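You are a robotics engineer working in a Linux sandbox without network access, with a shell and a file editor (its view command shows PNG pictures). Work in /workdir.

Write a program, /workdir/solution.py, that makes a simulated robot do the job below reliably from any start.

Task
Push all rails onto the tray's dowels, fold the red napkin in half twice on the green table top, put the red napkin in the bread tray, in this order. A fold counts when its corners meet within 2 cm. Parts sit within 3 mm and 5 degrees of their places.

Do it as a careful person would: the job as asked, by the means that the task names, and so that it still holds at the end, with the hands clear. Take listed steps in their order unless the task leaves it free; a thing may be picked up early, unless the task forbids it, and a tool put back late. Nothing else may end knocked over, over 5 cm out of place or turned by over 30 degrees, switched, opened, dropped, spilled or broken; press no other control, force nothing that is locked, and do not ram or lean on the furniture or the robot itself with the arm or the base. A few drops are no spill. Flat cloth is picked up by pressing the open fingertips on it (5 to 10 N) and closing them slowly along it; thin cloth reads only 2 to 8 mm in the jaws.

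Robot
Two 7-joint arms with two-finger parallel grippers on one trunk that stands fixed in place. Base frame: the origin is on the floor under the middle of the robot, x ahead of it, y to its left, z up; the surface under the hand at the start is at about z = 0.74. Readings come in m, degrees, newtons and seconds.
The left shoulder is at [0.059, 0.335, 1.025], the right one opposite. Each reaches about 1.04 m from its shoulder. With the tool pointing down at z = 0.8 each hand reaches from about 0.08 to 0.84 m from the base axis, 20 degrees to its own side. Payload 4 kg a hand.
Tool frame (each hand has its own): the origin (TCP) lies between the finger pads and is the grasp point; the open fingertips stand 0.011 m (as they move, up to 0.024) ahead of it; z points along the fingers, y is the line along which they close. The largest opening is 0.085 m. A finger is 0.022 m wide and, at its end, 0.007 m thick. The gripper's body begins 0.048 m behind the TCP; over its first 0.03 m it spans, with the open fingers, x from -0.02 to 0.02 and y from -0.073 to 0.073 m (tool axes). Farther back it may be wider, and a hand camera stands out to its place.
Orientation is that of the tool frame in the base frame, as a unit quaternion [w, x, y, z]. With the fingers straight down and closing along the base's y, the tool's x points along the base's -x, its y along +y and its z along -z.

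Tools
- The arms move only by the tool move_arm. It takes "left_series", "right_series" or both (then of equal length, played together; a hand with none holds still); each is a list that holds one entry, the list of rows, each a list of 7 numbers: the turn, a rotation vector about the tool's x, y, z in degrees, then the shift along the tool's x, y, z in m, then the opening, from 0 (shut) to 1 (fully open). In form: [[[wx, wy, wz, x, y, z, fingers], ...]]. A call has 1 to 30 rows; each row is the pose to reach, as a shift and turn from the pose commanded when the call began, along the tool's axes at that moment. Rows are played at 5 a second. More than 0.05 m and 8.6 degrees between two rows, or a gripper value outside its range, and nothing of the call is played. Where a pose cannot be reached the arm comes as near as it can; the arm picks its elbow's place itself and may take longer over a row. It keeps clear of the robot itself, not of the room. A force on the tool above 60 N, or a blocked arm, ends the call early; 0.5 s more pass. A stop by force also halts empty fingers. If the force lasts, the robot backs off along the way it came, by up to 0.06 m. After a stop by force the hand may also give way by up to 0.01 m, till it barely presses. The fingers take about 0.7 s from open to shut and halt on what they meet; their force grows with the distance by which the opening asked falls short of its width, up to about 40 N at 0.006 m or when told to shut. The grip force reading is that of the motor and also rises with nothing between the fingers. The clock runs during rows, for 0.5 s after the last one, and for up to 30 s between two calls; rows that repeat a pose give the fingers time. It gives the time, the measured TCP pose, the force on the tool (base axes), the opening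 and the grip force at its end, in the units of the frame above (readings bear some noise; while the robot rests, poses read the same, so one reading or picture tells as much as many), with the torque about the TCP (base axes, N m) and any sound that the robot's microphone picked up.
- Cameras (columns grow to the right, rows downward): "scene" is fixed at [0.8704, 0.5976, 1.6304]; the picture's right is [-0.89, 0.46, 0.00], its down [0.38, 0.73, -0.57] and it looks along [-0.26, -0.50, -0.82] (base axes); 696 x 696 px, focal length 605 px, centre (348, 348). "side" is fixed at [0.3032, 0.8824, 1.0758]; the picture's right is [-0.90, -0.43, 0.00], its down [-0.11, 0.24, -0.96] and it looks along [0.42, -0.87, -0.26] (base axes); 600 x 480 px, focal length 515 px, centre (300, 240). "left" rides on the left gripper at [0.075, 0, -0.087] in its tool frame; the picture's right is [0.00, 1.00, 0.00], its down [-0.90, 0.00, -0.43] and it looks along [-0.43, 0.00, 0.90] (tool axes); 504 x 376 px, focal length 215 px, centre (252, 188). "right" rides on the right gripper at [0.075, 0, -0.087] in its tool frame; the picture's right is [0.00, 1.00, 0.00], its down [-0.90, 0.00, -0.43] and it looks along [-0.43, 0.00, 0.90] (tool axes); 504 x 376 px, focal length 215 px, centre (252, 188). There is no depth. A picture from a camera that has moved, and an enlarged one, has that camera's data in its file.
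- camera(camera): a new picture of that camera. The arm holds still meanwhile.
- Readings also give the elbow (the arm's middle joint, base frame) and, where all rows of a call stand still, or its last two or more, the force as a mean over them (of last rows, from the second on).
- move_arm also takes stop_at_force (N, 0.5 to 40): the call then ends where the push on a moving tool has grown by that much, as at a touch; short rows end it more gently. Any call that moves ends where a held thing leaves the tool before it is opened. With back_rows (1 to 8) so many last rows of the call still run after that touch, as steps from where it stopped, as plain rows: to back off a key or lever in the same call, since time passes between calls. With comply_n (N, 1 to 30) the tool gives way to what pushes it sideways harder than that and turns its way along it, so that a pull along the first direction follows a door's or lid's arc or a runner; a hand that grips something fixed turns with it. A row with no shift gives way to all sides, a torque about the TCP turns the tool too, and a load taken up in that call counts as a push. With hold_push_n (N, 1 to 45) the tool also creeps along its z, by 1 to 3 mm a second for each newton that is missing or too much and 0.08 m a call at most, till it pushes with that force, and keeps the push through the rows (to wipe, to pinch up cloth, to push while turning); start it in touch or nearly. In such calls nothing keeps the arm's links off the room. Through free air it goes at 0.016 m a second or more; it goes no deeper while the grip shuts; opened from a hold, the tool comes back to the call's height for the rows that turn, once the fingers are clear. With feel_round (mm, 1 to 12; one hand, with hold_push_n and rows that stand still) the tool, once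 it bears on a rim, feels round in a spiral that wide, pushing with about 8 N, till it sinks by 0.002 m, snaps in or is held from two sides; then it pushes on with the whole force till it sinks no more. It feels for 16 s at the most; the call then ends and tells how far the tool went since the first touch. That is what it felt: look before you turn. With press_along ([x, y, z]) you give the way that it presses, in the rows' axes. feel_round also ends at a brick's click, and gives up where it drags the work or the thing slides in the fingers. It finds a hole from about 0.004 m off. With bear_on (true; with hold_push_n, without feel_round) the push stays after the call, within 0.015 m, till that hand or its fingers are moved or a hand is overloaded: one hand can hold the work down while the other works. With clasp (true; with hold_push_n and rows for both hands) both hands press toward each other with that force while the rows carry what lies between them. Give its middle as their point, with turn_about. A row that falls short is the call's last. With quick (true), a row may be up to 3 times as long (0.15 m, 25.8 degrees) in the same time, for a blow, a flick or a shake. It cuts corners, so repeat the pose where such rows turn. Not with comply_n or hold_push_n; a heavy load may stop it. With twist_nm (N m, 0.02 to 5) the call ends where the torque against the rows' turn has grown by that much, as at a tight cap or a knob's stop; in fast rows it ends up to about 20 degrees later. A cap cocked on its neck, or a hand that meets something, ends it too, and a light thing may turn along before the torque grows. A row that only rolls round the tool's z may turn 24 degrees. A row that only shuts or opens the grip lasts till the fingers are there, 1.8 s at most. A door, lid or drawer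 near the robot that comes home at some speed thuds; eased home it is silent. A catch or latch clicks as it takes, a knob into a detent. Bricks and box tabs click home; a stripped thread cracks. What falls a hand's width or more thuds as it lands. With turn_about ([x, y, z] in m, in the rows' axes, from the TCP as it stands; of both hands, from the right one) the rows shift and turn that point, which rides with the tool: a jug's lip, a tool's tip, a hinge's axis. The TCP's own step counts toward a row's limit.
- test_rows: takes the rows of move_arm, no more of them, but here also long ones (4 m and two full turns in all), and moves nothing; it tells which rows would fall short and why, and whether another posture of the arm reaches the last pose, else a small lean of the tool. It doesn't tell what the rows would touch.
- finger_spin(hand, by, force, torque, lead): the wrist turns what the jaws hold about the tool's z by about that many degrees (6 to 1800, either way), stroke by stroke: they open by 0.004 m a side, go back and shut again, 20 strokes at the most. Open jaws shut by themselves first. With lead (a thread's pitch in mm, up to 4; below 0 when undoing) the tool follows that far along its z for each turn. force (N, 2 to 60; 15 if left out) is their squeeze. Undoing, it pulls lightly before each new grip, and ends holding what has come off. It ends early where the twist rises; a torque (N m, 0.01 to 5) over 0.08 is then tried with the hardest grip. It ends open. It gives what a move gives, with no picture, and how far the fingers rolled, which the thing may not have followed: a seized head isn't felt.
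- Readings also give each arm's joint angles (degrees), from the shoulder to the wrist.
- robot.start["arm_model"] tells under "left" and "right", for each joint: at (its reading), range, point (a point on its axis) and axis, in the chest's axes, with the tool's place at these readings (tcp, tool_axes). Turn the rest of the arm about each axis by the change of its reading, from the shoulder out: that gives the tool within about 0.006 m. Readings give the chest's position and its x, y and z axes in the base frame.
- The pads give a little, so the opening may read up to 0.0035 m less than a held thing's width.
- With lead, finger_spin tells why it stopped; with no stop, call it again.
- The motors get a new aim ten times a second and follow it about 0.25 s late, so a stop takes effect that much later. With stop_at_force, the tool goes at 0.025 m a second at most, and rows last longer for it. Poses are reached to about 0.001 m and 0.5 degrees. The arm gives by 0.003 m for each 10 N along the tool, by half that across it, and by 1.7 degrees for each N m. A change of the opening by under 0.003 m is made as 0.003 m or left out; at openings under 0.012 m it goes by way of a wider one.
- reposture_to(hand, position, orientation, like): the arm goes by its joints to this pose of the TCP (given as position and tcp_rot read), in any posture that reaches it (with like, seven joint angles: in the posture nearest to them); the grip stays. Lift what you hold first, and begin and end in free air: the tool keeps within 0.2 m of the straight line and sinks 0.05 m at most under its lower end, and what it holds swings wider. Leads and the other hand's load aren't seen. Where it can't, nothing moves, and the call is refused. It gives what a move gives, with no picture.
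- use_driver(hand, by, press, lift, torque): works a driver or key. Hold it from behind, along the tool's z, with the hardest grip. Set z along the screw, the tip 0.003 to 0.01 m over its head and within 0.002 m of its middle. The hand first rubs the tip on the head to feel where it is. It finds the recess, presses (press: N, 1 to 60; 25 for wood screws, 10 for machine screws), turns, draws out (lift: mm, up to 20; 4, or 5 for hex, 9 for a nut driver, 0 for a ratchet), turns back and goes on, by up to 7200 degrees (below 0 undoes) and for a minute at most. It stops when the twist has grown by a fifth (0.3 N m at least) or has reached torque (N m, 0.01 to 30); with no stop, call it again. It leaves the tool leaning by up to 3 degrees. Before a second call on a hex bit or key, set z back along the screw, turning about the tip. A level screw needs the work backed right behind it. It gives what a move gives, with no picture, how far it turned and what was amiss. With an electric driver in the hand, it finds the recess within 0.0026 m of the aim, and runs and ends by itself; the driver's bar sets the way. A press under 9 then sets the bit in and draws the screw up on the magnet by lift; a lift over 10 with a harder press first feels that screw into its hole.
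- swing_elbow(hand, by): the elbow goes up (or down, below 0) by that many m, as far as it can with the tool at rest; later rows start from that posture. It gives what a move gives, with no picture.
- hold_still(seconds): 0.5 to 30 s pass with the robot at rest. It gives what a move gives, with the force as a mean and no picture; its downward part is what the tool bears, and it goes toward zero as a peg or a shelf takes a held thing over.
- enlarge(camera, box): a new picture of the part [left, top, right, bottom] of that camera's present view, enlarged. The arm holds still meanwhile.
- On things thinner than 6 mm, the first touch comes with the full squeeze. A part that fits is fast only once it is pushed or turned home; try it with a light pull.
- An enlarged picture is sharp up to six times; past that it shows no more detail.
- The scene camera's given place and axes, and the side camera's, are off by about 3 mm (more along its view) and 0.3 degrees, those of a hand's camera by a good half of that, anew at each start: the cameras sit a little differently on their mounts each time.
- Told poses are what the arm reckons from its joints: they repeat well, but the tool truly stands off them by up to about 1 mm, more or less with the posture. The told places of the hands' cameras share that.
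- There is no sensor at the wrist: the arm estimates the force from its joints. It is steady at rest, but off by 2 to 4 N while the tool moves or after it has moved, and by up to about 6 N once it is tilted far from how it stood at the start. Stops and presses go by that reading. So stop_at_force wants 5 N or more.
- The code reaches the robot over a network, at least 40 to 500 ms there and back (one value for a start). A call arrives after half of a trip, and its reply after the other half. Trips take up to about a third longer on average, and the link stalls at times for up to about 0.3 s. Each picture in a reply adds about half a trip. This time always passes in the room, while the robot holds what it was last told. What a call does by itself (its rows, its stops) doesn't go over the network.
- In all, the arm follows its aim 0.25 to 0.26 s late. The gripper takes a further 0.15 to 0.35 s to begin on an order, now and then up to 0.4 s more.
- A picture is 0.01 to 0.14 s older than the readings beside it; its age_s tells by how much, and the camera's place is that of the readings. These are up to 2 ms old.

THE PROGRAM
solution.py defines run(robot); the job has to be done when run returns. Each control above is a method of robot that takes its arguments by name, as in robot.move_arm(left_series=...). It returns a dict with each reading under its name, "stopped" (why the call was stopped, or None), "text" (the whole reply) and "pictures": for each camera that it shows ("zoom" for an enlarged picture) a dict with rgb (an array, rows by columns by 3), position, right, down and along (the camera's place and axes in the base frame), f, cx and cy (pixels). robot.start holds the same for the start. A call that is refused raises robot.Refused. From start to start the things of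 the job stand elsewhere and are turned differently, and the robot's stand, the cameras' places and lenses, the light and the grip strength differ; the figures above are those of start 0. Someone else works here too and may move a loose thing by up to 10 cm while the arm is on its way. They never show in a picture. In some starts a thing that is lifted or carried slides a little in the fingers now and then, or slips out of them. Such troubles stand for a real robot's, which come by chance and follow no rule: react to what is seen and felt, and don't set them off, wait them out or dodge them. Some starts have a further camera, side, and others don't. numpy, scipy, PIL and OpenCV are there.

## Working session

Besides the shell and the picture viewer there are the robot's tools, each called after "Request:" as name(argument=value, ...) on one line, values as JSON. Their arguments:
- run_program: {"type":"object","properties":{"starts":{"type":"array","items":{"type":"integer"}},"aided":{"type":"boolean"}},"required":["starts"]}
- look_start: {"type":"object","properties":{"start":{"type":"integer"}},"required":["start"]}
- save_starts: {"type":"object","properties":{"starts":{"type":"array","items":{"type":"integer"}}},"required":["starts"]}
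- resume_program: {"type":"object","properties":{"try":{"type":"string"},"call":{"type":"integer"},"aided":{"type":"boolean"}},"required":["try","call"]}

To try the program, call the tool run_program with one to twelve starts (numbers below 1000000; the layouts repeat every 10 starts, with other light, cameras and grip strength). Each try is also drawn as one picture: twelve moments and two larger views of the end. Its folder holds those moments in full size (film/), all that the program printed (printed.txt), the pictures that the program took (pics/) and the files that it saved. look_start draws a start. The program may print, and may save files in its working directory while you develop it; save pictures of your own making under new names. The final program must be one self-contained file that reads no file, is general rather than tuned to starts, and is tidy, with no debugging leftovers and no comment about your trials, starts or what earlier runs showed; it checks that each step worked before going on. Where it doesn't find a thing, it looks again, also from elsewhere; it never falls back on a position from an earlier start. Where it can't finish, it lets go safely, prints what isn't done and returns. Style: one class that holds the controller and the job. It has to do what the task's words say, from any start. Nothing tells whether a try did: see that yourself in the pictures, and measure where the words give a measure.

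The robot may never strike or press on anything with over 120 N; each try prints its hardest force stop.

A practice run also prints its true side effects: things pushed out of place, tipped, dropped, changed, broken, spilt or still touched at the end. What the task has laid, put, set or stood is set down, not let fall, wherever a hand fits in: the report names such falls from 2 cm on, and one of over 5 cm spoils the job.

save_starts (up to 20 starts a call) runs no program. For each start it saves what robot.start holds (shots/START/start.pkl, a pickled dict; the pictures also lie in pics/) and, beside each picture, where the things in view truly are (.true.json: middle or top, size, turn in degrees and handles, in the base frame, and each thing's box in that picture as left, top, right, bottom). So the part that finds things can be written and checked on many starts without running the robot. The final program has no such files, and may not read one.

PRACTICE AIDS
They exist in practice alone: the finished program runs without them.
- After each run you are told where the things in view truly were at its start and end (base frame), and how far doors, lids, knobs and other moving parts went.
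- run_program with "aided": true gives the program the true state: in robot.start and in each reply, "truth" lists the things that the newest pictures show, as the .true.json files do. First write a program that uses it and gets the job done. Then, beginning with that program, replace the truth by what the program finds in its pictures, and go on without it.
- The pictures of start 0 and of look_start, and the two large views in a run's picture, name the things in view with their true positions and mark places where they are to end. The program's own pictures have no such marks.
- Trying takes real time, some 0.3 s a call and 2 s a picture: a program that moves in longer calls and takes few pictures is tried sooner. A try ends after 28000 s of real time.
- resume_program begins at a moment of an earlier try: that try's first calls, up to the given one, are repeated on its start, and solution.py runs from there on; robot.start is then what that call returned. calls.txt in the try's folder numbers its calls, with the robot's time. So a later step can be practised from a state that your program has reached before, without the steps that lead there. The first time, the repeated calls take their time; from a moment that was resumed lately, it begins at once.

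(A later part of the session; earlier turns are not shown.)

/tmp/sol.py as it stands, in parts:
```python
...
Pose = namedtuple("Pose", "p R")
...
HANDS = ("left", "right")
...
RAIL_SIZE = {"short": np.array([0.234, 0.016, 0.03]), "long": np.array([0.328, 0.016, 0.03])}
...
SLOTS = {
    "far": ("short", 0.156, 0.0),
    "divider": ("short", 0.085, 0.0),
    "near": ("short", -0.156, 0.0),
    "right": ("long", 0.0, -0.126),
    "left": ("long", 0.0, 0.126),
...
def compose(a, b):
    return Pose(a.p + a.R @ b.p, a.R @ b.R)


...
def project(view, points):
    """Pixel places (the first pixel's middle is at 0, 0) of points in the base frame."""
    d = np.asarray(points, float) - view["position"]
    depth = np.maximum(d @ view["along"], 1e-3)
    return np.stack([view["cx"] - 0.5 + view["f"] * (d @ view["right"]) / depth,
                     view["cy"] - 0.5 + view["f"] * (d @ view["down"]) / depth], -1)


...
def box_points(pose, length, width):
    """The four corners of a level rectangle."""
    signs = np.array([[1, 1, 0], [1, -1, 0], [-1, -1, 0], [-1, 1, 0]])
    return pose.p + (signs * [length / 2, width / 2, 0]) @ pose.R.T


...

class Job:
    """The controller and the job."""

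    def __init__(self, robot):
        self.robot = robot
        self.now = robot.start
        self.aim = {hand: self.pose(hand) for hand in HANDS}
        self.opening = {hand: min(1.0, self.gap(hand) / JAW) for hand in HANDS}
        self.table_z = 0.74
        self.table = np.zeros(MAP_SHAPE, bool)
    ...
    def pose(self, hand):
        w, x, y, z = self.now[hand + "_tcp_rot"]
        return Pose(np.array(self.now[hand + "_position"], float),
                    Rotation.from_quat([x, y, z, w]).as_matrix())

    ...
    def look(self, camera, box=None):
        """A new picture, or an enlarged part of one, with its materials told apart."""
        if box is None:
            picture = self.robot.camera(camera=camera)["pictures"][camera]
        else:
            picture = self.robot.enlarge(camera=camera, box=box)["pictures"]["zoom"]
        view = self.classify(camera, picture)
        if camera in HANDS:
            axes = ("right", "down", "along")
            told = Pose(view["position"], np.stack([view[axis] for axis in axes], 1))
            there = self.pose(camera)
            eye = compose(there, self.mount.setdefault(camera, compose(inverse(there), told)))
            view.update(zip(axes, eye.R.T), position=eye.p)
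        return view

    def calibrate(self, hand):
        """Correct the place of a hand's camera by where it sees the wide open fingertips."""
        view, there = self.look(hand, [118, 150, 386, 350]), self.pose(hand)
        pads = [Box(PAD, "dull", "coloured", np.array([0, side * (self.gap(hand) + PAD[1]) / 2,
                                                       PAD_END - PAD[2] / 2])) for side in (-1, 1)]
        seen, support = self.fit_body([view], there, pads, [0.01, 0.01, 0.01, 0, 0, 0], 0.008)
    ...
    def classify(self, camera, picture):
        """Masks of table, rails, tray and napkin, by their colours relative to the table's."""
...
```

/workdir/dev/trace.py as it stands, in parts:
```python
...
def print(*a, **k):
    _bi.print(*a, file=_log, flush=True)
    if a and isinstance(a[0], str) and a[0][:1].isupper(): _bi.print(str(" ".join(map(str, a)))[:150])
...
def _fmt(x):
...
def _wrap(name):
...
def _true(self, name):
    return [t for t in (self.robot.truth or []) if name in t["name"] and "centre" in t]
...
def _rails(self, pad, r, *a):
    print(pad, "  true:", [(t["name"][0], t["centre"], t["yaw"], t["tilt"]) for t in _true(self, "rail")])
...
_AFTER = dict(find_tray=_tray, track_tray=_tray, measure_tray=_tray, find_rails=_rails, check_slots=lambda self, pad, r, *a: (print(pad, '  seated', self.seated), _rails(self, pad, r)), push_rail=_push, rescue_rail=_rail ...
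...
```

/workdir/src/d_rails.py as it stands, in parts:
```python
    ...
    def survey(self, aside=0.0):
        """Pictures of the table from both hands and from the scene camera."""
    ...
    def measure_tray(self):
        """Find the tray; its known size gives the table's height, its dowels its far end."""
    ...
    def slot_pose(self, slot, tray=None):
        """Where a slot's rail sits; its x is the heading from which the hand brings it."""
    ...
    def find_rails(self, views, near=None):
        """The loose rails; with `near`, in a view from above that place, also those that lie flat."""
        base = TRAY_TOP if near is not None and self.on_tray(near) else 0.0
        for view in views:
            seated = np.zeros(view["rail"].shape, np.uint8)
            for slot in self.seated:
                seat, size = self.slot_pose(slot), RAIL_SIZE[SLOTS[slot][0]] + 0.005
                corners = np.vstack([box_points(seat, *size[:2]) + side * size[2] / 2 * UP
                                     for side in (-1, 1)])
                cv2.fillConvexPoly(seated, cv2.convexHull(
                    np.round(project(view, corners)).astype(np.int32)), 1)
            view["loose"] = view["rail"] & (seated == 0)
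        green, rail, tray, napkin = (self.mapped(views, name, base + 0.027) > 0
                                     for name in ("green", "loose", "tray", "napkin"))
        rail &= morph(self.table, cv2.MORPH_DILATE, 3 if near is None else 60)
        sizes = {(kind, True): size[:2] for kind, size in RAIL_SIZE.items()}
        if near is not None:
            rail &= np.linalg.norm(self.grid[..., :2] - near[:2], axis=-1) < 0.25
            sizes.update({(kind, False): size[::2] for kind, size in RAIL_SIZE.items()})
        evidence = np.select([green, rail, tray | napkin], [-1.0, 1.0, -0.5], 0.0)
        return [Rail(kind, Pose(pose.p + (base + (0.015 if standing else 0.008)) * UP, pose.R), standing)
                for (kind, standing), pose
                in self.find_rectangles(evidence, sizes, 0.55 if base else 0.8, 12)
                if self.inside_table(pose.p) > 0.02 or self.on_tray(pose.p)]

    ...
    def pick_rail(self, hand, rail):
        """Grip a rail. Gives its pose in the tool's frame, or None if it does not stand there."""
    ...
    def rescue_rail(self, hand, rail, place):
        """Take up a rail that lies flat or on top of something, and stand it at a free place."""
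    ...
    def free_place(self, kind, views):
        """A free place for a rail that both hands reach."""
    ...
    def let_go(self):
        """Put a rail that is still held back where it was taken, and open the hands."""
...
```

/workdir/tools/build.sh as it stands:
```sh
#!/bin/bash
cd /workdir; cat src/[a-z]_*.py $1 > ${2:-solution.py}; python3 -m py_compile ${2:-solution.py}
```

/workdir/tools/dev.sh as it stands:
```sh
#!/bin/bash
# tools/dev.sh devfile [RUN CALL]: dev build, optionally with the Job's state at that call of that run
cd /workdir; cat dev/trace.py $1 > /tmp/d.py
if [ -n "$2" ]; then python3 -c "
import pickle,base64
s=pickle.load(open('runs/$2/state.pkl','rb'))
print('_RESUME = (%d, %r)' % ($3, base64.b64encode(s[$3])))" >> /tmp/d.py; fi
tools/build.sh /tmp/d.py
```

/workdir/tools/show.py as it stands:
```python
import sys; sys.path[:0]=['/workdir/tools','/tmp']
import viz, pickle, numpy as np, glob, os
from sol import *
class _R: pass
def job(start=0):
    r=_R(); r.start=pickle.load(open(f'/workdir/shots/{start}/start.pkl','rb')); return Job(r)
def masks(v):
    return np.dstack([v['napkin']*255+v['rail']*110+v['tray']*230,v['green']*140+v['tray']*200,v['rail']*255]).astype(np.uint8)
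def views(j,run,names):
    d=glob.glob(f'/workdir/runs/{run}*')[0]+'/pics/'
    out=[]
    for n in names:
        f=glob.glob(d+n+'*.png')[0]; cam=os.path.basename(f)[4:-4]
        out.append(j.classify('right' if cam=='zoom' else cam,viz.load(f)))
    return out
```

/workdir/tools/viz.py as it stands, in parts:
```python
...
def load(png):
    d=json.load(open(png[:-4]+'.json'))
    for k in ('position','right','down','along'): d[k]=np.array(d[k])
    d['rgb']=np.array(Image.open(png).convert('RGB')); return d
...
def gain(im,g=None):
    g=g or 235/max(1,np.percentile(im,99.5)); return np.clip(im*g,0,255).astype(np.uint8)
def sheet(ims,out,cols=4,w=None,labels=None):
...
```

```bash
cd /workdir && python3 - <<'EOF'
p='src/d_rails.py'; s=open(p).read()
a=s.index('        for view in views:\n            seated = np.zeros'); b=s.index('        green, rail, tray, napkin = (')
s=s[:a]+'''        for view in views:
            view["loose"] = view["rail"] & ~view["gripper"]
            for slot in self.seated:
                view["loose"] &= ~silhouette(view, self.slot_pose(slot), RAIL_SIZE[SLOTS[slot][0]] + 0.005)
'''+s[b:]
open(p,'w').write(s)
p='src/a_head.py'; s=open(p).read()
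s=s.replace('''class Job:
''','''def silhouette(view, pose, size):
    """The pixels that a box covers."""
    corners = np.vstack([box_points(pose, *size[:2]) + side * size[2] / 2 * pose.R[:, 2]
                         for side in (-1, 1)])
    hull = cv2.convexHull(np.round(np.clip(project(view, corners), -1e4, 1e4)).astype(np.int32))
    return cv2.fillConvexPoly(np.zeros(view["rgb"].shape[:2], np.uint8), hull, 1) > 0


class Job:
''')
open(p,'w').write(s)
p='src/c_vision.py'; s=open(p).read()
s=s.replace('''        view = self.classify(camera, picture)
        if camera in HANDS:''','''        view = self.classify(camera, picture)
        view["gripper"] = np.zeros(view["light"].shape, bool)
        if camera in HANDS:''')
s=s.replace('''            view.update(zip(axes, eye.R.T), position=eye.p)
''','''            view.update(zip(axes, eye.R.T), position=eye.p)
            finger = self.gap(camera) / 2 + 0.009
            for middle, size in (((0, finger, -0.02), (0.026, 0.022, 0.065)),
                                 ((0, 0.04, -0.058), (0.04, 0.08, 0.04))):
                for mirror in ([1, 1, 1], [1, -1, 1]):
                    part = compose(there, Pose(np.multiply(middle, mirror), np.eye(3)))
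                    view["gripper"] |= silhouette(view, part, size)
''')
open(p,'w').write(s)
EOF
tools/build.sh "" /tmp/sol.py && cat > /tmp/t.py <<'EOF'
import sys; sys.path.insert(0,'/workdir/tools')
from show import *
j=job(3)
class R:
    def camera(s,camera): return {"pictures":{camera:s.pic}}
r=R(); j.robot=r
out=[]
for f,gap in (('/workdir/runs/018_start8/pics/193_right.png',.085),('/workdir/runs/017_start3/pics/190_right.png',.029)):
    if not os.path.exists(f): f=glob.glob('/workdir/runs/018_start8/pics/*right.png')[0]
    r.pic=viz.load(f); c=r.pic
    Rc=np.stack([c['right'],c['down'],c['along']],1); M=np.array([[0,1,0],[-.9023,0,-.431],[-.431,0,.9023]]).T
    Rt=Rc@M.T; p=c['position']-Rt@[.075,0,-.087]
    q=Rotation.from_matrix(Rt).as_quat(); j.now=dict(right_position=p,right_tcp_rot=[q[3],*q[:3]],right_finger_gap=gap); j.mount={}
    v=j.look('right'); im=viz.gain(v['rgb']).copy(); im[v['gripper'],2]=200; out.append(im)
viz.sheet(out,'/tmp/m.png',2)
EOF
python3 /tmp/t.py
```

```text
(no output)
```

View /tmp/m.png

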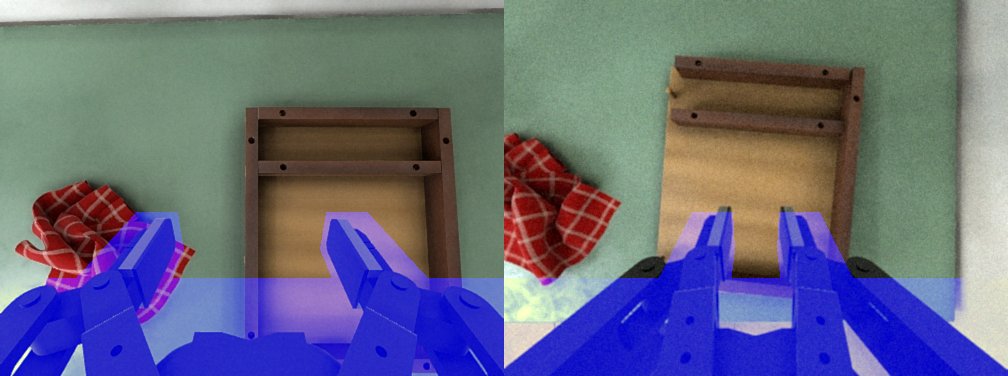

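```bash
cd /workdir && python3 - <<'EOF'
p='src/c_vision.py'; s=open(p).read()
s=s.replace('''                                 ((0, 0.04, -0.058), (0.04, 0.08, 0.04))):''','''                                 ((0, finger + 0.025, -0.053), (0.04, 0.065, 0.045)),
                                 ((0, 0.0, -0.067), (0.044, 0.08, 0.04))):''')
open(p,'w').write(s)
EOF
cat > dev/p4.py <<'EOF'
def _main(job):
    job.measure_tray()
    views = job.survey()
    rails = job.find_rails(views)
    flat = [t for t in _true(job, "rail") if t["tilt"] > 45][0]
    rail = min(rails, key=lambda r: np.linalg.norm(r.pose.p - flat["centre"]))
    print("Held", job.pick_rail("right", rail))
    job.rescue_rail("right", rail, job.free_place(rail.kind, views))
    job.survey(); _rails(job, "", None)
EOF
tools/dev.sh dev/p4.py; grep -n "true:" runs/016_start4/log.txt | sed -n '4,8p' | cut -c1-300
```

```text
68:   true: [('s', [0.718, -0.053, 0.748], 3.0, 90), ('s', [0.811, 0.026, 0.755], 6.0, 0), ('s', [0.693, 0.123, 0.755], -167.0, 0), ('l', [0.71, 0.189, 0.755], 0.0, 0), ('l', [0.777, 0.321, 0.755], 2.0, 0)]
72:     true: [('s', [0.718, -0.053, 0.748], 3.0, 90), ('s', [0.811, 0.026, 0.755], 6.0, 0), ('s', [0.693, 0.123, 0.755], -167.0, 0), ('l', [0.71, 0.189, 0.755], 0.0, 0), ('l', [0.777, 0.321, 0.755], 2.0, 0)]
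91:   true: [('s', [0.718, -0.053, 0.748], 3.0, 90), ('s', [0.811, 0.026, 0.755], 6.0, 0), ('s', [0.694, 0.125, 0.755], -167.0, 0), ('l', [0.71, 0.189, 0.755], 0.0, 0), ('l', [0.777, 0.321, 0.755], 2.0, 0)]
95:     true: [('s', [0.718, -0.053, 0.748], 3.0, 90), ('s', [0.811, 0.026, 0.755], 6.0, 0), ('s', [0.694, 0.125, 0.755], -167.0, 0), ('l', [0.71, 0.189, 0.755], 0.0, 0), ('l', [0.777, 0.321, 0.755], 2.0, 0)]
102:       true: [('s', [0.718, -0.053, 0.748], 3.0, 90), ('s', [0.811, 0.026, 0.755], 6.0, 0), ('s', [0.694, 0.125, 0.755], -167.0, 0), ('l', [0.784, 0.225, 0.755], -3.0, 0), ('l', [0.777, 0.321, 0.755], 2.0, 0)]
```

Request:
resume_program(try="016_start4", call=47, aided=true)

```text
start 4: the program ran to its end; ended at 94 s after 21 calls; force stops 0; side effects: none; picture: runs/020_start4/film.png
truly, at the start (base frame, m): short tray rail middle [0.707, -0.051, 0.755], turned -1.0 degrees; short tray rail middle [0.811, 0.026, 0.755], turned 6.0 degrees; short tray rail middle [0.693, 0.123, 0.755], turned -167.0 degrees; long tray rail middle [0.71, 0.189, 0.755], turned 0.0 degrees; long tray rail middle [0.777, 0.321, 0.755], turned 2.0 degrees; red napkin middle [0.634, -0.218, 0.755], its own corners [[0.674, -0.182, 0.741], [0.724, -0.252, 0.76], [0.641, -0.31, 0.741], [0.537, -0.122, 0.742]], 36% lying open; green table top top [0.77, -0.18, 0.74], turned -90.0 degrees; bread tray inside top [0.675, -0.515, 0.752], turned -90.0 degrees
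truly, at the end (base frame, m): short tray rail middle [0.719, -0.054, 0.748], turned 4.0 degrees; short tray rail middle [0.811, 0.026, 0.755], turned 6.0 degrees; short tray rail middle [0.693, 0.123, 0.755], turned -167.0 degrees; long tray rail middle [0.71, 0.189, 0.755], turned 0.0 degrees; long tray rail middle [0.777, 0.321, 0.755], turned 2.0 degrees; red napkin middle [0.634, -0.218, 0.755], its own corners [[0.674, -0.182, 0.741], [0.724, -0.252, 0.76], [0.641, -0.31, 0.741], [0.537, -0.122, 0.742]], 36% lying open; green table top top [0.77, -0.18, 0.74], turned -90.0 degrees; bread tray inside top [0.562, -0.555, 0.751], turned -93.0 degrees
Held None
Crash etback(stopped)
<run_path>.Setback: stopped in row 4 (right hand): the held thing left the tool; the commanded pose is now the measured one

END call 21 t 94.1
```

```bash
cd /workdir; grep -vE 'fit_body|find_hole|track_tray|tray P' runs/020_start4/log.txt | cut -c1-250 | head -30; cat runs/020_start4/calls.txt | tail -12
```

```text
> measure_tray ()  [call 0 t=65]
  < calibrate = None [call 2 cpu 0.0]
  < calibrate = None [call 3 cpu 0.0]
  < find_tray = None [call 6 cpu 0.4]
< find_rails = ((long, P([0.777  0.3254 0.755 ]|[2. 0. 0.]), True), (short, P([0.8107 0.0276 0.755 ]|[6. 0. 0.]), True), (short, P([0.6932 0.1273 0.755 ]|[12.  0.  0.]), True), (short, P([ 0.716 -0.049  0.755]|[2. 0. 0.]), True), (long, P([0.712 0.19
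   true: [('s', [0.718, -0.053, 0.748], 3.0, 90), ('s', [0.811, 0.026, 0.755], 6.0, 0), ('s', [0.693, 0.123, 0.755], -167.0, 0), ('l', [0.71, 0.189, 0.755], 0.0, 0), ('l', [0.777, 0.321, 0.755], 2.0, 0)]
> pick_rail (right, (short, P([ 0.716 -0.049  0.755]|[2. 0. 0.]), True))  [call 12 t=76]
Held None
< free_place = P([0.67  0.06  0.755]|[10.  0.  0.]) [call 14 cpu 0.2]
> rescue_rail (right, (short, P([ 0.716 -0.049  0.755]|[2. 0. 0.]), True), P([0.67  0.06  0.755]|[10.  0.  0.]))  [call 14 t=81]
  < find_rails = ((short, P([0.8128 0.0247 0.755 ]|[6. 0. 0.]), True), (short, P([ 0.7184 -0.0541  0.748 ]|[4. 0. 0.]), False)) [call 17 cpu 0.8]
     true: [('s', [0.718, -0.053, 0.748], 3.0, 90), ('s', [0.811, 0.026, 0.755], 6.0, 0), ('s', [0.693, 0.123, 0.755], -167.0, 0), ('l', [0.71, 0.189, 0.755], 0.0, 0), ('l', [0.777, 0.321, 0.755], 2.0, 0)]
      [19] row 21 (right hand): touch 
  > hand_over (right, P([-0.0491  0.     -0.0079]|[  0.  -30.4 180. ]), short, 0.0450, P([0.67  0.06  0.755]|[10.  0.  0.]))  [call 20 t=93]
      [21] row 4 (right hand): the held thing left the tool 
  ! hand_over: stopped in row 4 (right hand): the held thing left the tool; the commanded pose is now the measured one [call 21]
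! rescue_rail: stopped in row 4 (right hand): the held thing left the tool; the commanded pose is now the measured one [call 21]
Crash etback(stopped)
<run_path>.Setback: stopped in row 4 (right hand): the held thing left the tool; the commanded pose is now the measured one

Traceback (most recent call last):
  File "solution.py", line 1129, in run
    _main(job)
    ~~~~~^^^^^
  File "solution.py", line 1143, in _main
    job.rescue_rail("right", rail, job.free_place(rail.kind, views))
    ~~~~~~~~~~~~~~~^^^^^^^^^^^^^^^^^^^^^^^^^^^^^^^^^^^^^^^^^^^^^^^^^
  File "solution.py", line 1085, in g
    r = f(self, *a, **k)
  File "solution.py", line 797, in rescue_rail
57 76.5 s camera
58 76.7 s camera
59 77.0 s camera
60 80.8 s move_arm
61 80.9 s camera
62 82.2 s move_arm
63 84.1 s move_arm
64 84.2 s camera
65 86.3 s move_arm
66 91.3 s move_arm
67 92.8 s move_arm
68 94.1 s move_arm
```

View /workdir/runs/020_start4/film.png

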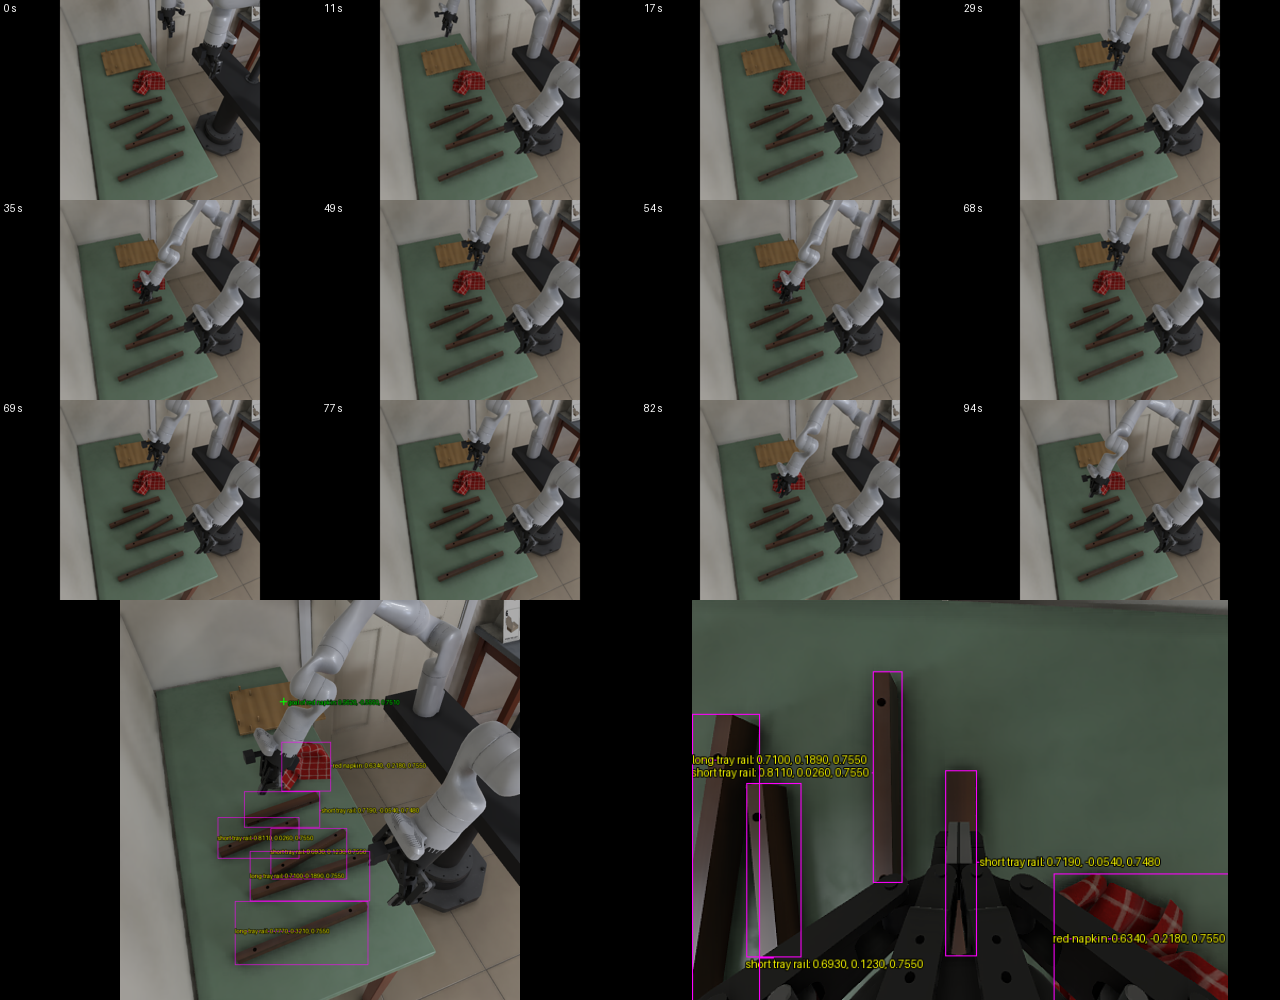

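```bash
cd /workdir && cat > dev/p4.py <<'EOF'
_wrap("grip_rail")
_AFTER["grip_rail"] = lambda self, pad, r, hand, *a: print(pad, "gripped", _fmt(self.pose(hand)), self.gap(hand), self.now[hand + "_ft_force"], self.now[hand + "_grip_force"])
def _main(job):
    job.measure_tray()
    for k in range(4):
      try:
        job.let_go()
        views = job.survey()
        rails = job.find_rails(views)
        flat = [t for t in _true(job, "rail") if t["tilt"] > 45]
        if not flat: break
        rail = min(rails, key=lambda r: np.linalg.norm(r.pose.p - flat[0]["centre"]))
        job.rescue_rail("right", rail, job.free_place(rail.kind, views))
      except Setback as e: print("Setback", e)
    job.survey(); _rails(job, "", None)
EOF
tools/dev.sh dev/p4.py
```

```text
(no output)
```

Request:
resume_program(try="016_start4", call=47, aided=true)

```text
start 4: the program ran to its end; ended at 119 s after 36 calls; force stops 0; side effects: none; picture: runs/021_start4/film.png
truly, at the start (base frame, m): short tray rail middle [0.707, -0.051, 0.755], turned -1.0 degrees; short tray rail middle [0.811, 0.026, 0.755], turned 6.0 degrees; short tray rail middle [0.693, 0.123, 0.755], turned -167.0 degrees; long tray rail middle [0.71, 0.189, 0.755], turned 0.0 degrees; long tray rail middle [0.777, 0.321, 0.755], turned 2.0 degrees; red napkin middle [0.634, -0.218, 0.755], its own corners [[0.674, -0.182, 0.741], [0.724, -0.252, 0.76], [0.641, -0.31, 0.741], [0.537, -0.122, 0.742]], 36% lying open; green table top top [0.77, -0.18, 0.74], turned -90.0 degrees; bread tray inside top [0.675, -0.515, 0.752], turned -90.0 degrees
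truly, at the end (base frame, m): short tray rail middle [0.742, 0.082, 0.755], turned 15.0 degrees; short tray rail middle [0.811, 0.026, 0.755], turned 6.0 degrees; short tray rail middle [0.619, 0.089, 0.755], turned -165.0 degrees; long tray rail middle [0.71, 0.189, 0.755], turned 0.0 degrees; long tray rail middle [0.777, 0.321, 0.755], turned 2.0 degrees; red napkin middle [0.634, -0.218, 0.755], its own corners [[0.674, -0.182, 0.741], [0.724, -0.252, 0.76], [0.641, -0.31, 0.741], [0.537, -0.122, 0.742]], 36% lying open; green table top top [0.77, -0.18, 0.74], turned -90.0 degrees; bread tray inside top [0.562, -0.555, 0.751], turned -93.0 degrees
END call 36 t 117.8
```

```bash
cd /workdir; grep -vE 'fit_body|find_hole|track_tray|tray P|find_rails|calibrate' runs/021_start4/log.txt | cut -c1-300 | head -40
```

```text
> measure_tray ()  [call 0 t=65]
  < find_tray = None [call 6 cpu 0.4]
   true: [('s', [0.718, -0.053, 0.748], 3.0, 90), ('s', [0.811, 0.026, 0.755], 6.0, 0), ('s', [0.693, 0.123, 0.755], -167.0, 0), ('l', [0.71, 0.189, 0.755], 0.0, 0), ('l', [0.777, 0.321, 0.755], 2.0, 0)]
< free_place = P([0.74  0.08  0.755]|[15.  0.  0.]) [call 12 cpu 0.3]
> rescue_rail (right, (short, P([ 0.7159 -0.0469  0.755 ]|[4. 0. 0.]), True), P([0.74  0.08  0.755]|[15.  0.  0.]))  [call 12 t=77]
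     true: [('s', [0.718, -0.053, 0.748], 3.0, 90), ('s', [0.811, 0.026, 0.755], 6.0, 0), ('s', [0.693, 0.123, 0.755], -167.0, 0), ('l', [0.71, 0.189, 0.755], 0.0, 0), ('l', [0.777, 0.321, 0.755], 2.0, 0)]
      [17] row 21 (right hand): touch 
  < grip_rail = P([-0.05    0.     -0.0081]|[  0. -30. 180.]) [call 18 cpu 0.0]
   gripped P([ 0.7637 -0.0511  0.766 ]|[   3.9  -30.  -180. ]) 0.03 [0.1, -1.9, -0.7] 34.9
  > hand_over (right, P([-0.05    0.     -0.0081]|[  0. -30. 180.]), short, 0.0450, P([0.74  0.08  0.755]|[15.  0.  0.]))  [call 18 t=91]
  < hand_over = P([0.0617 0.0002 0.054 ]|[  -0.   -30.  -179.9]) [call 24 cpu 0.0]
  > lay_rail (left, P([0.0617 0.0002 0.054 ]|[  -0.   -30.  -179.9]), P([0.74  0.08  0.755]|[15.  0.  0.]), 0.0300)  [call 24 t=102]
      [26] row 11 (left hand): touch 
   true: [('s', [0.742, 0.082, 0.755], 15.0, 0), ('s', [0.811, 0.026, 0.755], 6.0, 0), ('s', [0.693, 0.123, 0.755], -167.0, 0), ('l', [0.71, 0.189, 0.755], 0.0, 0), ('l', [0.777, 0.321, 0.755], 2.0, 0)]
   true: [('s', [0.742, 0.082, 0.755], 15.0, 0), ('s', [0.811, 0.026, 0.755], 6.0, 0), ('s', [0.619, 0.089, 0.755], -165.0, 0), ('l', [0.71, 0.189, 0.755], 0.0, 0), ('l', [0.777, 0.321, 0.755], 2.0, 0)]
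   true: [('s', [0.742, 0.082, 0.755], 15.0, 0), ('s', [0.811, 0.026, 0.755], 6.0, 0), ('s', [0.619, 0.089, 0.755], -165.0, 0), ('l', [0.71, 0.189, 0.755], 0.0, 0), ('l', [0.777, 0.321, 0.755], 2.0, 0)]
END call 36 t 117.8
```

```bash
cd /workdir && tools/dev.sh
```

```text
(no output)
```

Request:
run_program(starts=[10,11,13,14,15,16,18], aided=true)

```text
start 10: the program ran to its end; ended at 372 s after 227 calls; force stops 0; side effects: none; picture: runs/022_start10/film.png
truly, at the start (base frame, m): short tray rail middle [0.644, 0.134, 0.755], turned 4.0 degrees; short tray rail middle [0.663, 0.295, 0.755], turned -179.0 degrees; short tray rail middle [0.706, 0.21, 0.755], turned 12.0 degrees; long tray rail middle [0.709, 0.053, 0.755], turned 8.0 degrees; long tray rail middle [0.765, 0.38, 0.755], turned 3.0 degrees; red napkin middle [0.696, -0.08, 0.758], its own corners [[0.727, -0.055, 0.741], [0.767, -0.117, 0.759], [0.688, -0.214, 0.741], [0.616, 0.012, 0.741]], 32% lying open; green table top top [0.77, -0.08, 0.74], turned -90.0 degrees; bread tray inside top [0.675, -0.415, 0.752], turned -90.0 degrees
truly, at the end (base frame, m): short tray rail middle [0.867, -0.428, 0.767], turned -92.0 degrees; short tray rail middle [0.556, -0.415, 0.767], turned 88.0 degrees; short tray rail middle [0.796, -0.424, 0.767], turned -92.0 degrees; long tray rail middle [0.706, -0.547, 0.767], turned -2.0 degrees; long tray rail middle [0.716, -0.295, 0.767], turned -2.0 degrees; red napkin middle [0.696, -0.08, 0.758], its own corners [[0.727, -0.055, 0.741], [0.767, -0.117, 0.759], [0.688, -0.214, 0.741], [0.616, 0.012, 0.741]], 32% lying open; green table top top [0.77, -0.08, 0.74], turned -90.0 degrees; bread tray inside top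 [0.676, -0.42, 0.752], turned -92.0 degrees; bread tray middle [0.711, -0.421, 0.758], turned -92.0 degrees
solution.py:592: RuntimeWarning: invalid value encountered in sqrt
  relief = np.sqrt(cv2.blur((grey - cv2.medianBlur(grey, 5)) ** 2, (9, 9)))
Once more: the rail is not where it was seen
Once more: the rail is not where it was seen
Once more: the rail is not where it was seen
Once more: the rail is not where it was seen
Once more: the rail is not where it was seen
Once more: the rail is not where it was seen
END call 227 t 371.5

start 11: the program ran to its end; ended at 1270 s after 602 calls; force stops 0; side effects: none; picture: runs/022_start11/film.png
truly, at the start (base frame, m): short tray rail middle [0.658, 0.085, 0.755], turned -162.0 degrees; short tray rail middle [0.747, 0.191, 0.755], turned 179.0 degrees; short tray rail middle [0.71, 0.241, 0.755], turned 0.0 degrees; long tray rail middle [0.72, 0.303, 0.755], turned -8.0 degrees; long tray rail middle [0.691, 0.423, 0.755], turned -13.0 degrees; red napkin middle [0.696, -0.08, 0.758], its own corners [[0.727, -0.055, 0.741], [0.767, -0.117, 0.759], [0.688, -0.214, 0.741], [0.616, 0.012, 0.741]], 32% lying open; green table top top [0.77, -0.08, 0.74], turned -90.0 degrees; bread tray inside top [0.675, -0.415, 0.752], turned -90.0 degrees; bread tray middle [0.71, -0.415, 0.758], turned -90.0 degrees
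truly, at the end (base frame, m): short tray rail middle [0.784, -0.446, 0.767], turned 93.0 degrees; short tray rail middle [0.747, 0.191, 0.755], turned 179.0 degrees; short tray rail middle [0.713, -0.45, 0.767], turned -87.0 degrees; long tray rail middle [0.72, 0.303, 0.755], turned -8.0 degrees; long tray rail middle [0.691, 0.423, 0.755], turned -13.0 degrees; red napkin middle [0.696, -0.08, 0.758], its own corners [[0.727, -0.055, 0.741], [0.767, -0.117, 0.759], [0.688, -0.214, 0.741], [0.616, 0.012, 0.741]], 32% lying open; green table top top [0.77, -0.08, 0.74], turned -90.0 degrees; bread tray inside top [0.592, -0.456, 0.751], turned -87.0 degrees; bread tray middle [0.628, -0.454, 0.757], turned -87.0 degrees
Once more: the rail is not where it was seen
Once more: the rail has been moved
Once more: the rail is not where it was seen
Once more: the rail is not where it was seen
Once more: the rail is not where it was seen
Once more: the jaws did not close on the rail
Once more: the rail is not where it was seen
Once more: the jaws did not close on the rail
Once more: the rail is not where it was seen
Once more: the jaws did not close on the rail
Once more: the jaws did not close on the rail
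Once more: the jaws did not close on the rail
Once more: the right hand does not get to its place
Once more: the rail is not where it was seen
Once more: the right hand does not get to its place
Once more: the jaws did not close on the rail
Once more: the jaws did not close on the rail
Once more: the jaws did not close on the rail
Once more: the jaws did not close on the rail
Once more: the jaws did not close on the rail
Once more: the jaws did not close on the rail
Once more: the jaws did not close on the rail
Once more: the jaws did not close on the rail
Once more: the rail is not where it was seen
Once more: the jaws did not close on the rail
Once more: the jaws did not close on the rail
Once more: the jaws did not close on the rail
Once more: the jaws did not close on the rail
Once more: the jaws did not close on the rail
Once more: the rail is not where it was seen
Once more: the rail is not where it was seen
Once more: the jaws did not close on the rail
Once more: the jaws did not close on the rail
Once more: the jaws did not close on the rail
Once more: the jaws did not close on the rail
Once more: the jaws did not close on the rail
Once more: the rail is not where it was seen
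Once more: the rail is not where it was seen
Once more: the jaws did not close on the rail
Once more: the jaws did not close on the rail
Once more: the jaws did not close on the rail
Once more: the jaws did not close on the rail
Once more: the jaws did not close on the rail
Crash .py", line 1022, in build_tray
    raise Setback("not all rails are on their dowels")
<run_path>.Setback: not all rails are on their dowels

END call 602 t 1269.8

start 13: the program ran to its end; ended at 1221 s after 594 calls; force stops 0; side effects: none; picture: runs/022_start13/film.png
truly, at the start (base frame, m): short tray rail middle [0.714, 0.057, 0.755], turned 26.0 degrees; short tray rail middle [0.641, 0.372, 0.755], turned -151.0 degrees; short tray rail middle [0.694, 0.165, 0.755], turned 12.0 degrees; long tray rail middle [0.701, 0.235, 0.755], turned -4.0 degrees; long tray rail middle [0.726, 0.281, 0.755], turned -1.0 degrees; red napkin middle [0.696, -0.13, 0.758], its own corners [[0.727, -0.105, 0.741], [0.767, -0.167, 0.759], [0.688, -0.264, 0.741], [0.616, -0.038, 0.741]], 32% lying open; green table top top [0.77, -0.13, 0.74], turned -90.0 degrees; bread tray inside top [0.675, -0.465, 0.752], turned -90.0 degrees; bread tray middle [0.71, -0.465, 0.758], turned -90.0 degrees
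truly, at the end (base frame, m): short tray rail middle [0.782, -0.487, 0.767], turned -87.0 degrees; short tray rail middle [0.641, 0.372, 0.755], turned -151.0 degrees; short tray rail middle [0.694, 0.165, 0.755], turned 12.0 degrees; long tray rail middle [0.701, 0.235, 0.755], turned -4.0 degrees; long tray rail middle [0.726, 0.281, 0.755], turned -1.0 degrees; red napkin middle [0.696, -0.13, 0.758], its own corners [[0.727, -0.105, 0.741], [0.767, -0.167, 0.759], [0.688, -0.264, 0.741], [0.616, -0.038, 0.741]], 32% lying open; green table top top [0.77, -0.13, 0.74], turned -90.0 degrees; bread tray inside top [0.591, -0.498, 0.751], turned -87.0 degrees; bread tray middle [0.627, -0.496, 0.757], turned -87.0 degrees
Once more: the jaws did not close on the rail
Once more: the jaws did not close on the rail
Once more: the right hand does not get to its place
Once more: the right hand does not get to its place
Once more: the rail is not where it was seen
Once more: the jaws did not close on the rail
Once more: the jaws did not close on the rail
Once more: the jaws did not close on the rail
Once more: the rail is not where it was seen
Once more: the jaws did not close on the rail
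Once more: the jaws did not close on the rail
Once more: the jaws did not close on the rail
Once more: the jaws did not close on the rail
Once more: the jaws did not close on the rail
Once more: the jaws did not close on the rail
Once more: the jaws did not close on the rail
Once more: the jaws did not close on the rail
Once more: the jaws did not close on the rail
Once more: the rail is not where it was seen
Once more: the jaws did not close on the rail
Once more: the rail is not where it was seen
Once more: the jaws did not close on the rail
Once more: the jaws did not close on the rail
Once more: the jaws did not close on the rail
Once more: the jaws did not close on the rail
Once more: the rail is not where it was seen
Once more: the rail is not where it was seen
Once more: the jaws did not close on the rail
Once more: the jaws did not close on the rail
Once more: the jaws did not close on the rail
Once more: the jaws did not close on the rail
Once more: the rail is not where it was seen
Once more: the jaws did not close on the rail
Once more: the jaws did not close on the rail
Once more: the jaws did not close on the rail
Once more: the jaws did not close on the rail
Once more: the jaws did not close on the rail
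Once more: the jaws did not close on the rail
Once more: the jaws did not close on the rail
Once more: the jaws did not close on the rail
Once more: the jaws did not close on the rail
Once more: the rail is not where it was seen
Once more: the jaws did not close on the rail
Once more: the jaws did not close on the rail
Crash .py", line 1022, in build_tray
    raise Setback("not all rails are on their dowels")
<run_path>.Setback: not all rails are on their dowels

END call 594 t 1220.4

start 14: the program ran to its end; ended at 1289 s after 652 calls; force stops 0; side effects: none; picture: runs/022_start14/film.png
truly, at the start (base frame, m): short tray rail middle [0.707, -0.051, 0.755], turned -1.0 degrees; short tray rail middle [0.811, 0.026, 0.755], turned 6.0 degrees; short tray rail middle [0.693, 0.123, 0.755], turned -167.0 degrees; long tray rail middle [0.71, 0.189, 0.755], turned 0.0 degrees; long tray rail middle [0.777, 0.321, 0.755], turned 2.0 degrees; red napkin middle [0.634, -0.218, 0.755], its own corners [[0.674, -0.182, 0.741], [0.724, -0.252, 0.76], [0.641, -0.31, 0.741], [0.537, -0.122, 0.742]], 36% lying open; green table top top [0.77, -0.18, 0.74], turned -90.0 degrees; bread tray inside top [0.675, -0.515, 0.752], turned -90.0 degrees; bread tray middle [0.71, -0.515, 0.758], turned -90.0 degrees
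truly, at the end (base frame, m): short tray rail middle [0.646, 0.05, 0.755], turned 0.0 degrees; short tray rail middle [0.744, -0.572, 0.767], turned -93.0 degrees; short tray rail middle [0.693, 0.123, 0.755], turned -167.0 degrees; long tray rail middle [0.71, 0.189, 0.755], turned 0.0 degrees; long tray rail middle [0.777, 0.321, 0.755], turned 2.0 degrees; red napkin middle [0.634, -0.218, 0.755], its own corners [[0.674, -0.182, 0.741], [0.724, -0.252, 0.76], [0.641, -0.31, 0.741], [0.537, -0.122, 0.742]], 36% lying open; green table top top [0.77, -0.18, 0.74], turned -90.0 degrees; bread tray inside top [0.552, -0.561, 0.75], turned -93.0 degrees; bread tray middle [0.588, -0.563, 0.757], turned -93.0 degrees
Once more: stopped in row 22 (right hand): the held thing left the tool; the commanded pose is now the measured one
Once more: the rail has been moved
Once more: the rail is not where it was seen
Once more: the rail has been moved
Once more: the jaws did not close on the rail
Once more: the jaws did not close on the rail
Once more: the rail has been moved
Once more: the jaws did not close on the rail
Once more: the rail has been moved
Once more: the rail has been moved
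Once more: the jaws did not close on the rail
Once more: the rail has been moved
Once more: the jaws did not close on the rail
Once more: the rail is not where it was seen
Once more: the rail is not where it was seen
Once more: the rail is not where it was seen
Once more: the jaws did not close on the rail
Once more: the jaws did not close on the rail
Once more: the rail is not where it was seen
Once more: the rail has been moved
Once more: the jaws did not close on the rail
Once more: the jaws did not close on the rail
Once more: the rail has been moved
Once more: the rail is not where it was seen
Once more: the rail has been moved
Once more: the rail has been moved
Once more: the rail has been moved
Once more: the jaws did not close on the rail
Once more: the jaws did not close on the rail
Once more: the rail has been moved
Once more: the rail is not where it was seen
Once more: the rail is not where it was seen
Once more: the rail has been moved
Once more: the rail has been moved
Once more: the jaws did not close on the rail
Once more: the rail is not where it was seen
Once more: the rail has been moved
Once more: the jaws did not close on the rail
Once more: the jaws did not close on the rail
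Once more: the jaws did not close on the rail
Once more: the jaws did not close on the rail
Once more: the rail is not where it was seen
Once more: the rail is not where it was seen
Crash .py", line 1022, in build_tray
    raise Setback("not all rails are on their dowels")
<run_path>.Setback: not all rails are on their dowels

END call 652 t 1288.7

start 15: the program ran to its end; ended at 723 s after 447 calls; force stops 0; side effects: none; picture: runs/022_start15/film.png
truly, at the start (base frame, m): short tray rail middle [0.709, 0.079, 0.755], turned 175.0 degrees; short tray rail middle [0.717, 0.154, 0.755], turned 12.0 degrees; short tray rail middle [0.645, 0.233, 0.755], turned 3.0 degrees; long tray rail middle [0.736, 0.31, 0.755], turned -7.0 degrees; long tray rail middle [0.739, 0.38, 0.755], turned 176.0 degrees; red napkin middle [0.696, -0.08, 0.758], its own corners [[0.727, -0.055, 0.741], [0.767, -0.117, 0.759], [0.688, -0.214, 0.741], [0.616, 0.012, 0.741]], 32% lying open; green table top top [0.77, -0.08, 0.74], turned -90.0 degrees; bread tray inside top [0.675, -0.415, 0.752], turned -90.0 degrees; bread tray middle [0.71, -0.415, 0.758], turned -90.0 degrees
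truly, at the end (base frame, m): short tray rail middle [0.753, -0.466, 0.767], turned 87.0 degrees; short tray rail middle [0.717, 0.154, 0.755], turned 12.0 degrees; short tray rail middle [0.645, 0.233, 0.755], turned 3.0 degrees; long tray rail middle [0.736, 0.31, 0.755], turned -7.0 degrees; long tray rail middle [0.739, 0.38, 0.755], turned 176.0 degrees; red napkin middle [0.696, -0.08, 0.758], its own corners [[0.727, -0.055, 0.741], [0.767, -0.117, 0.759], [0.688, -0.214, 0.741], [0.616, 0.012, 0.741]], 32% lying open; green table top top [0.77, -0.08, 0.74], turned -90.0 degrees; bread tray inside top [0.562, -0.456, 0.751], turned -93.0 degrees; bread tray middle [0.597, -0.458, 0.757], turned -93.0 degrees
Once more: the rail is not where it was seen
Once more: the rail is not where it was seen
Once more: the rail is not where it was seen
Once more: the rail is not where it was seen
Once more: the rail is not where it was seen
Once more: the rail is not where it was seen
Once more: the rail is not where it was seen
Once more: the rail is not where it was seen
Once more: the rail is not where it was seen
Once more: the rail is not where it was seen
Once more: the rail is not where it was seen
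Once more: the rail is not where it was seen
Once more: the rail is not where it was seen
Once more: the rail is not where it was seen
Once more: the rail is not where it was seen
Once more: the rail is not where it was seen
Once more: the rail is not where it was seen
Once more: the rail is not where it was seen
Once more: the rail is not where it was seen
Once more: the rail is not where it was seen
Once more: the rail is not where it was seen
Once more: the rail is not where it was seen
Once more: the rail is not where it was seen
Once more: the rail is not where it was seen
Once more: the rail is not where it was seen
Once more: the rail is not where it was seen
Once more: the rail is not where it was seen
Once more: the rail is not where it was seen
Once more: the rail is not where it was seen
Once more: the rail is not where it was seen
Once more: the rail is not where it was seen
Once more: the rail is not where it was seen
Once more: the rail is not where it was seen
Once more: the rail is not where it was seen
Once more: the rail is not where it was seen
Once more: the rail is not where it was seen
Once more: the rail is not where it was seen
Once more: the rail is not where it was seen
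Once more: the rail is not where it was seen
Once more: the rail is not where it was seen
Once more: the rail is not where it was seen
Once more: the rail is not where it was seen
Once more: the rail is not where it was seen
Once more: the rail is not where it was seen
Crash .py", line 1022, in build_tray
    raise Setback("not all rails are on their dowels")
<run_path>.Setback: not all rails are on their dowels

END call 447 t 723.1

start 16: the program ran to its end; ended at 814 s after 446 calls; force stops 0; side effects: none; picture: runs/022_start16/film.png
truly, at the start (base frame, m): short tray rail middle [0.667, 0.16, 0.755], turned -16.0 degrees; short tray rail middle [0.724, 0.508, 0.755], turned -177.0 degrees; short tray rail middle [0.641, 0.263, 0.755], turned -17.0 degrees; long tray rail middle [0.741, 0.343, 0.755], turned 4.0 degrees; long tray rail middle [0.71, 0.387, 0.755], turned 0.0 degrees; red napkin middle [0.696, -0.03, 0.758], its own corners [[0.727, -0.005, 0.741], [0.767, -0.067, 0.759], [0.688, -0.164, 0.741], [0.616, 0.062, 0.741]], 32% lying open; green table top top [0.77, -0.03, 0.74], turned -90.0 degrees; bread tray inside top [0.675, -0.365, 0.752], turned -90.0 degrees; bread tray middle [0.71, -0.365, 0.758], turned -90.0 degrees
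truly, at the end (base frame, m): short tray rail middle [0.749, -0.415, 0.767], turned -93.0 degrees; short tray rail middle [0.724, 0.508, 0.755], turned -177.0 degrees; short tray rail middle [0.641, 0.263, 0.755], turned -17.0 degrees; long tray rail middle [0.741, 0.343, 0.755], turned 4.0 degrees; long tray rail middle [0.71, 0.387, 0.755], turned 0.0 degrees; red napkin middle [0.696, -0.03, 0.758], its own corners [[0.727, -0.005, 0.741], [0.767, -0.067, 0.759], [0.688, -0.164, 0.741], [0.616, 0.062, 0.741]], 32% lying open; green table top top [0.77, -0.03, 0.74], turned -90.0 degrees; bread tray inside top [0.558, -0.405, 0.751], turned -93.0 degrees; bread tray middle [0.594, -0.407, 0.757], turned -93.0 degrees
Once more: the rail is not where it was seen
Once more: the rail is not where it was seen
Once more: the rail is not where it was seen
Once more: the rail is not where it was seen
Once more: the rail is not where it was seen
Once more: the rail is not where it was seen
Once more: the rail is not where it was seen
Once more: the rail is not where it was seen
Once more: the rail is not where it was seen
Once more: the rail is not where it was seen
Once more: the rail is not where it was seen
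Once more: the rail is not where it was seen
Once more: the rail is not where it was seen
Once more: the rail is not where it was seen
Once more: the rail is not where it was seen
Once more: the rail is not where it was seen
Once more: the rail is not where it was seen
Once more: the rail is not where it was seen
Once more: the rail is not where it was seen
Once more: the rail is not where it was seen
Once more: the rail is not where it was seen
Once more: the rail is not where it was seen
Once more: the rail is not where it was seen
Once more: the rail is not where it was seen
Once more: the rail is not where it was seen
Once more: the rail is not where it was seen
Once more: the rail is not where it was seen
Once more: the rail is not where it was seen
Once more: the rail is not where it was seen
Once more: the rail is not where it was seen
Once more: the rail is not where it was seen
Once more: the rail is not where it was seen
Once more: the rail is not where it was seen
Once more: the rail is not where it was seen
Once more: the rail is not where it was seen
Once more: the rail is not where it was seen
Once more: the rail is not where it was seen
Once more: the rail is not where it was seen
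Once more: the rail is not where it was seen
Once more: the rail is not where it was seen
Once more: the rail is not where it was seen
Once more: the rail is not where it was seen
Once more: the rail is not where it was seen
Once more: the rail is not where it was seen
Crash .py", line 1022, in build_tray
    raise Setback("not all rails are on their dowels")
<run_path>.Setback: not all rails are on their dowels

END call 446 t 813.3

start 18: the program ran to its end; ended at 760 s after 437 calls; force stops 0; side effects: none; picture: runs/022_start18/film.png
truly, at the start (base frame, m): short tray rail middle [0.71, 0.095, 0.755], turned 0.0 degrees; short tray rail middle [0.72, 0.144, 0.755], turned -171.0 degrees; short tray rail middle [0.688, 0.043, 0.755], turned -9.0 degrees; long tray rail middle [0.752, 0.25, 0.755], turned -5.0 degrees; long tray rail middle [0.729, 0.364, 0.755], turned 176.0 degrees; red napkin middle [0.696, -0.13, 0.758], its own corners [[0.727, -0.105, 0.741], [0.767, -0.167, 0.759], [0.688, -0.264, 0.741], [0.616, -0.038, 0.741]], 32% lying open; green table top top [0.77, -0.13, 0.74], turned -90.0 degrees; bread tray inside top [0.675, -0.465, 0.752], turned -90.0 degrees; bread tray middle [0.71, -0.465, 0.758], turned -90.0 degrees
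truly, at the end (base frame, m): short tray rail middle [0.71, 0.095, 0.755], turned 0.0 degrees; short tray rail middle [0.72, 0.144, 0.755], turned -171.0 degrees; short tray rail middle [0.756, -0.512, 0.767], turned -93.0 degrees; long tray rail middle [0.752, 0.25, 0.755], turned -5.0 degrees; long tray rail middle [0.729, 0.364, 0.755], turned 176.0 degrees; red napkin middle [0.696, -0.13, 0.758], its own corners [[0.727, -0.105, 0.741], [0.767, -0.167, 0.759], [0.688, -0.264, 0.741], [0.616, -0.038, 0.741]], 32% lying open; green table top top [0.77, -0.13, 0.74], turned -90.0 degrees; bread tray inside top [0.565, -0.504, 0.751], turned -93.0 degrees; bread tray middle [0.6, -0.505, 0.757], turned -93.0 degrees
Once more: the rail is not where it was seen
Once more: the rail is not where it was seen
Once more: the rail is not where it was seen
Once more: the rail is not where it was seen
Once more: the rail is not where it was seen
Once more: the rail is not where it was seen
Once more: the rail is not where it was seen
Once more: the rail is not where it was seen
Once more: the rail is not where it was seen
Once more: the rail is not where it was seen
Once more: the rail is not where it was seen
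Once more: the rail is not where it was seen
Once more: the rail is not where it was seen
Once more: the rail is not where it was seen
Once more: the rail is not where it was seen
Once more: the rail is not where it was seen
Once more: the rail is not where it was seen
Once more: the rail is not where it was seen
Once more: the rail is not where it was seen
Once more: the rail is not where it was seen
Once more: the rail is not where it was seen
Once more: the rail is not where it was seen
Once more: the rail is not where it was seen
Once more: the rail is not where it was seen
Once more: the rail is not where it was seen
Once more: the rail is not where it was seen
Once more: the rail is not where it was seen
Once more: the rail is not where it was seen
Once more: the rail is not where it was seen
Once more: the rail is not where it was seen
Once more: the rail is not where it was seen
Once more: the rail is not where it was seen
Once more: the rail is not where it was seen
Once more: the rail is not where it was seen
Once more: the rail is not where it was seen
Once more: the rail is not where it was seen
Once more: the rail is not where it was seen
Once more: the rail is not where it was seen
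Once more: the rail is not where it was seen
Once more: the rail is not where it was seen
Once more: the rail is not where it was seen
Once more: the rail is not where it was seen
Once more: the rail is not where it was seen
Once more: the rail is not where it was seen
Crash .py", line 1022, in build_tray
    raise Setback("not all rails are on their dowels")
<run_path>.Setback: not all rails are on their dowels

END call 437 t 759.2
```

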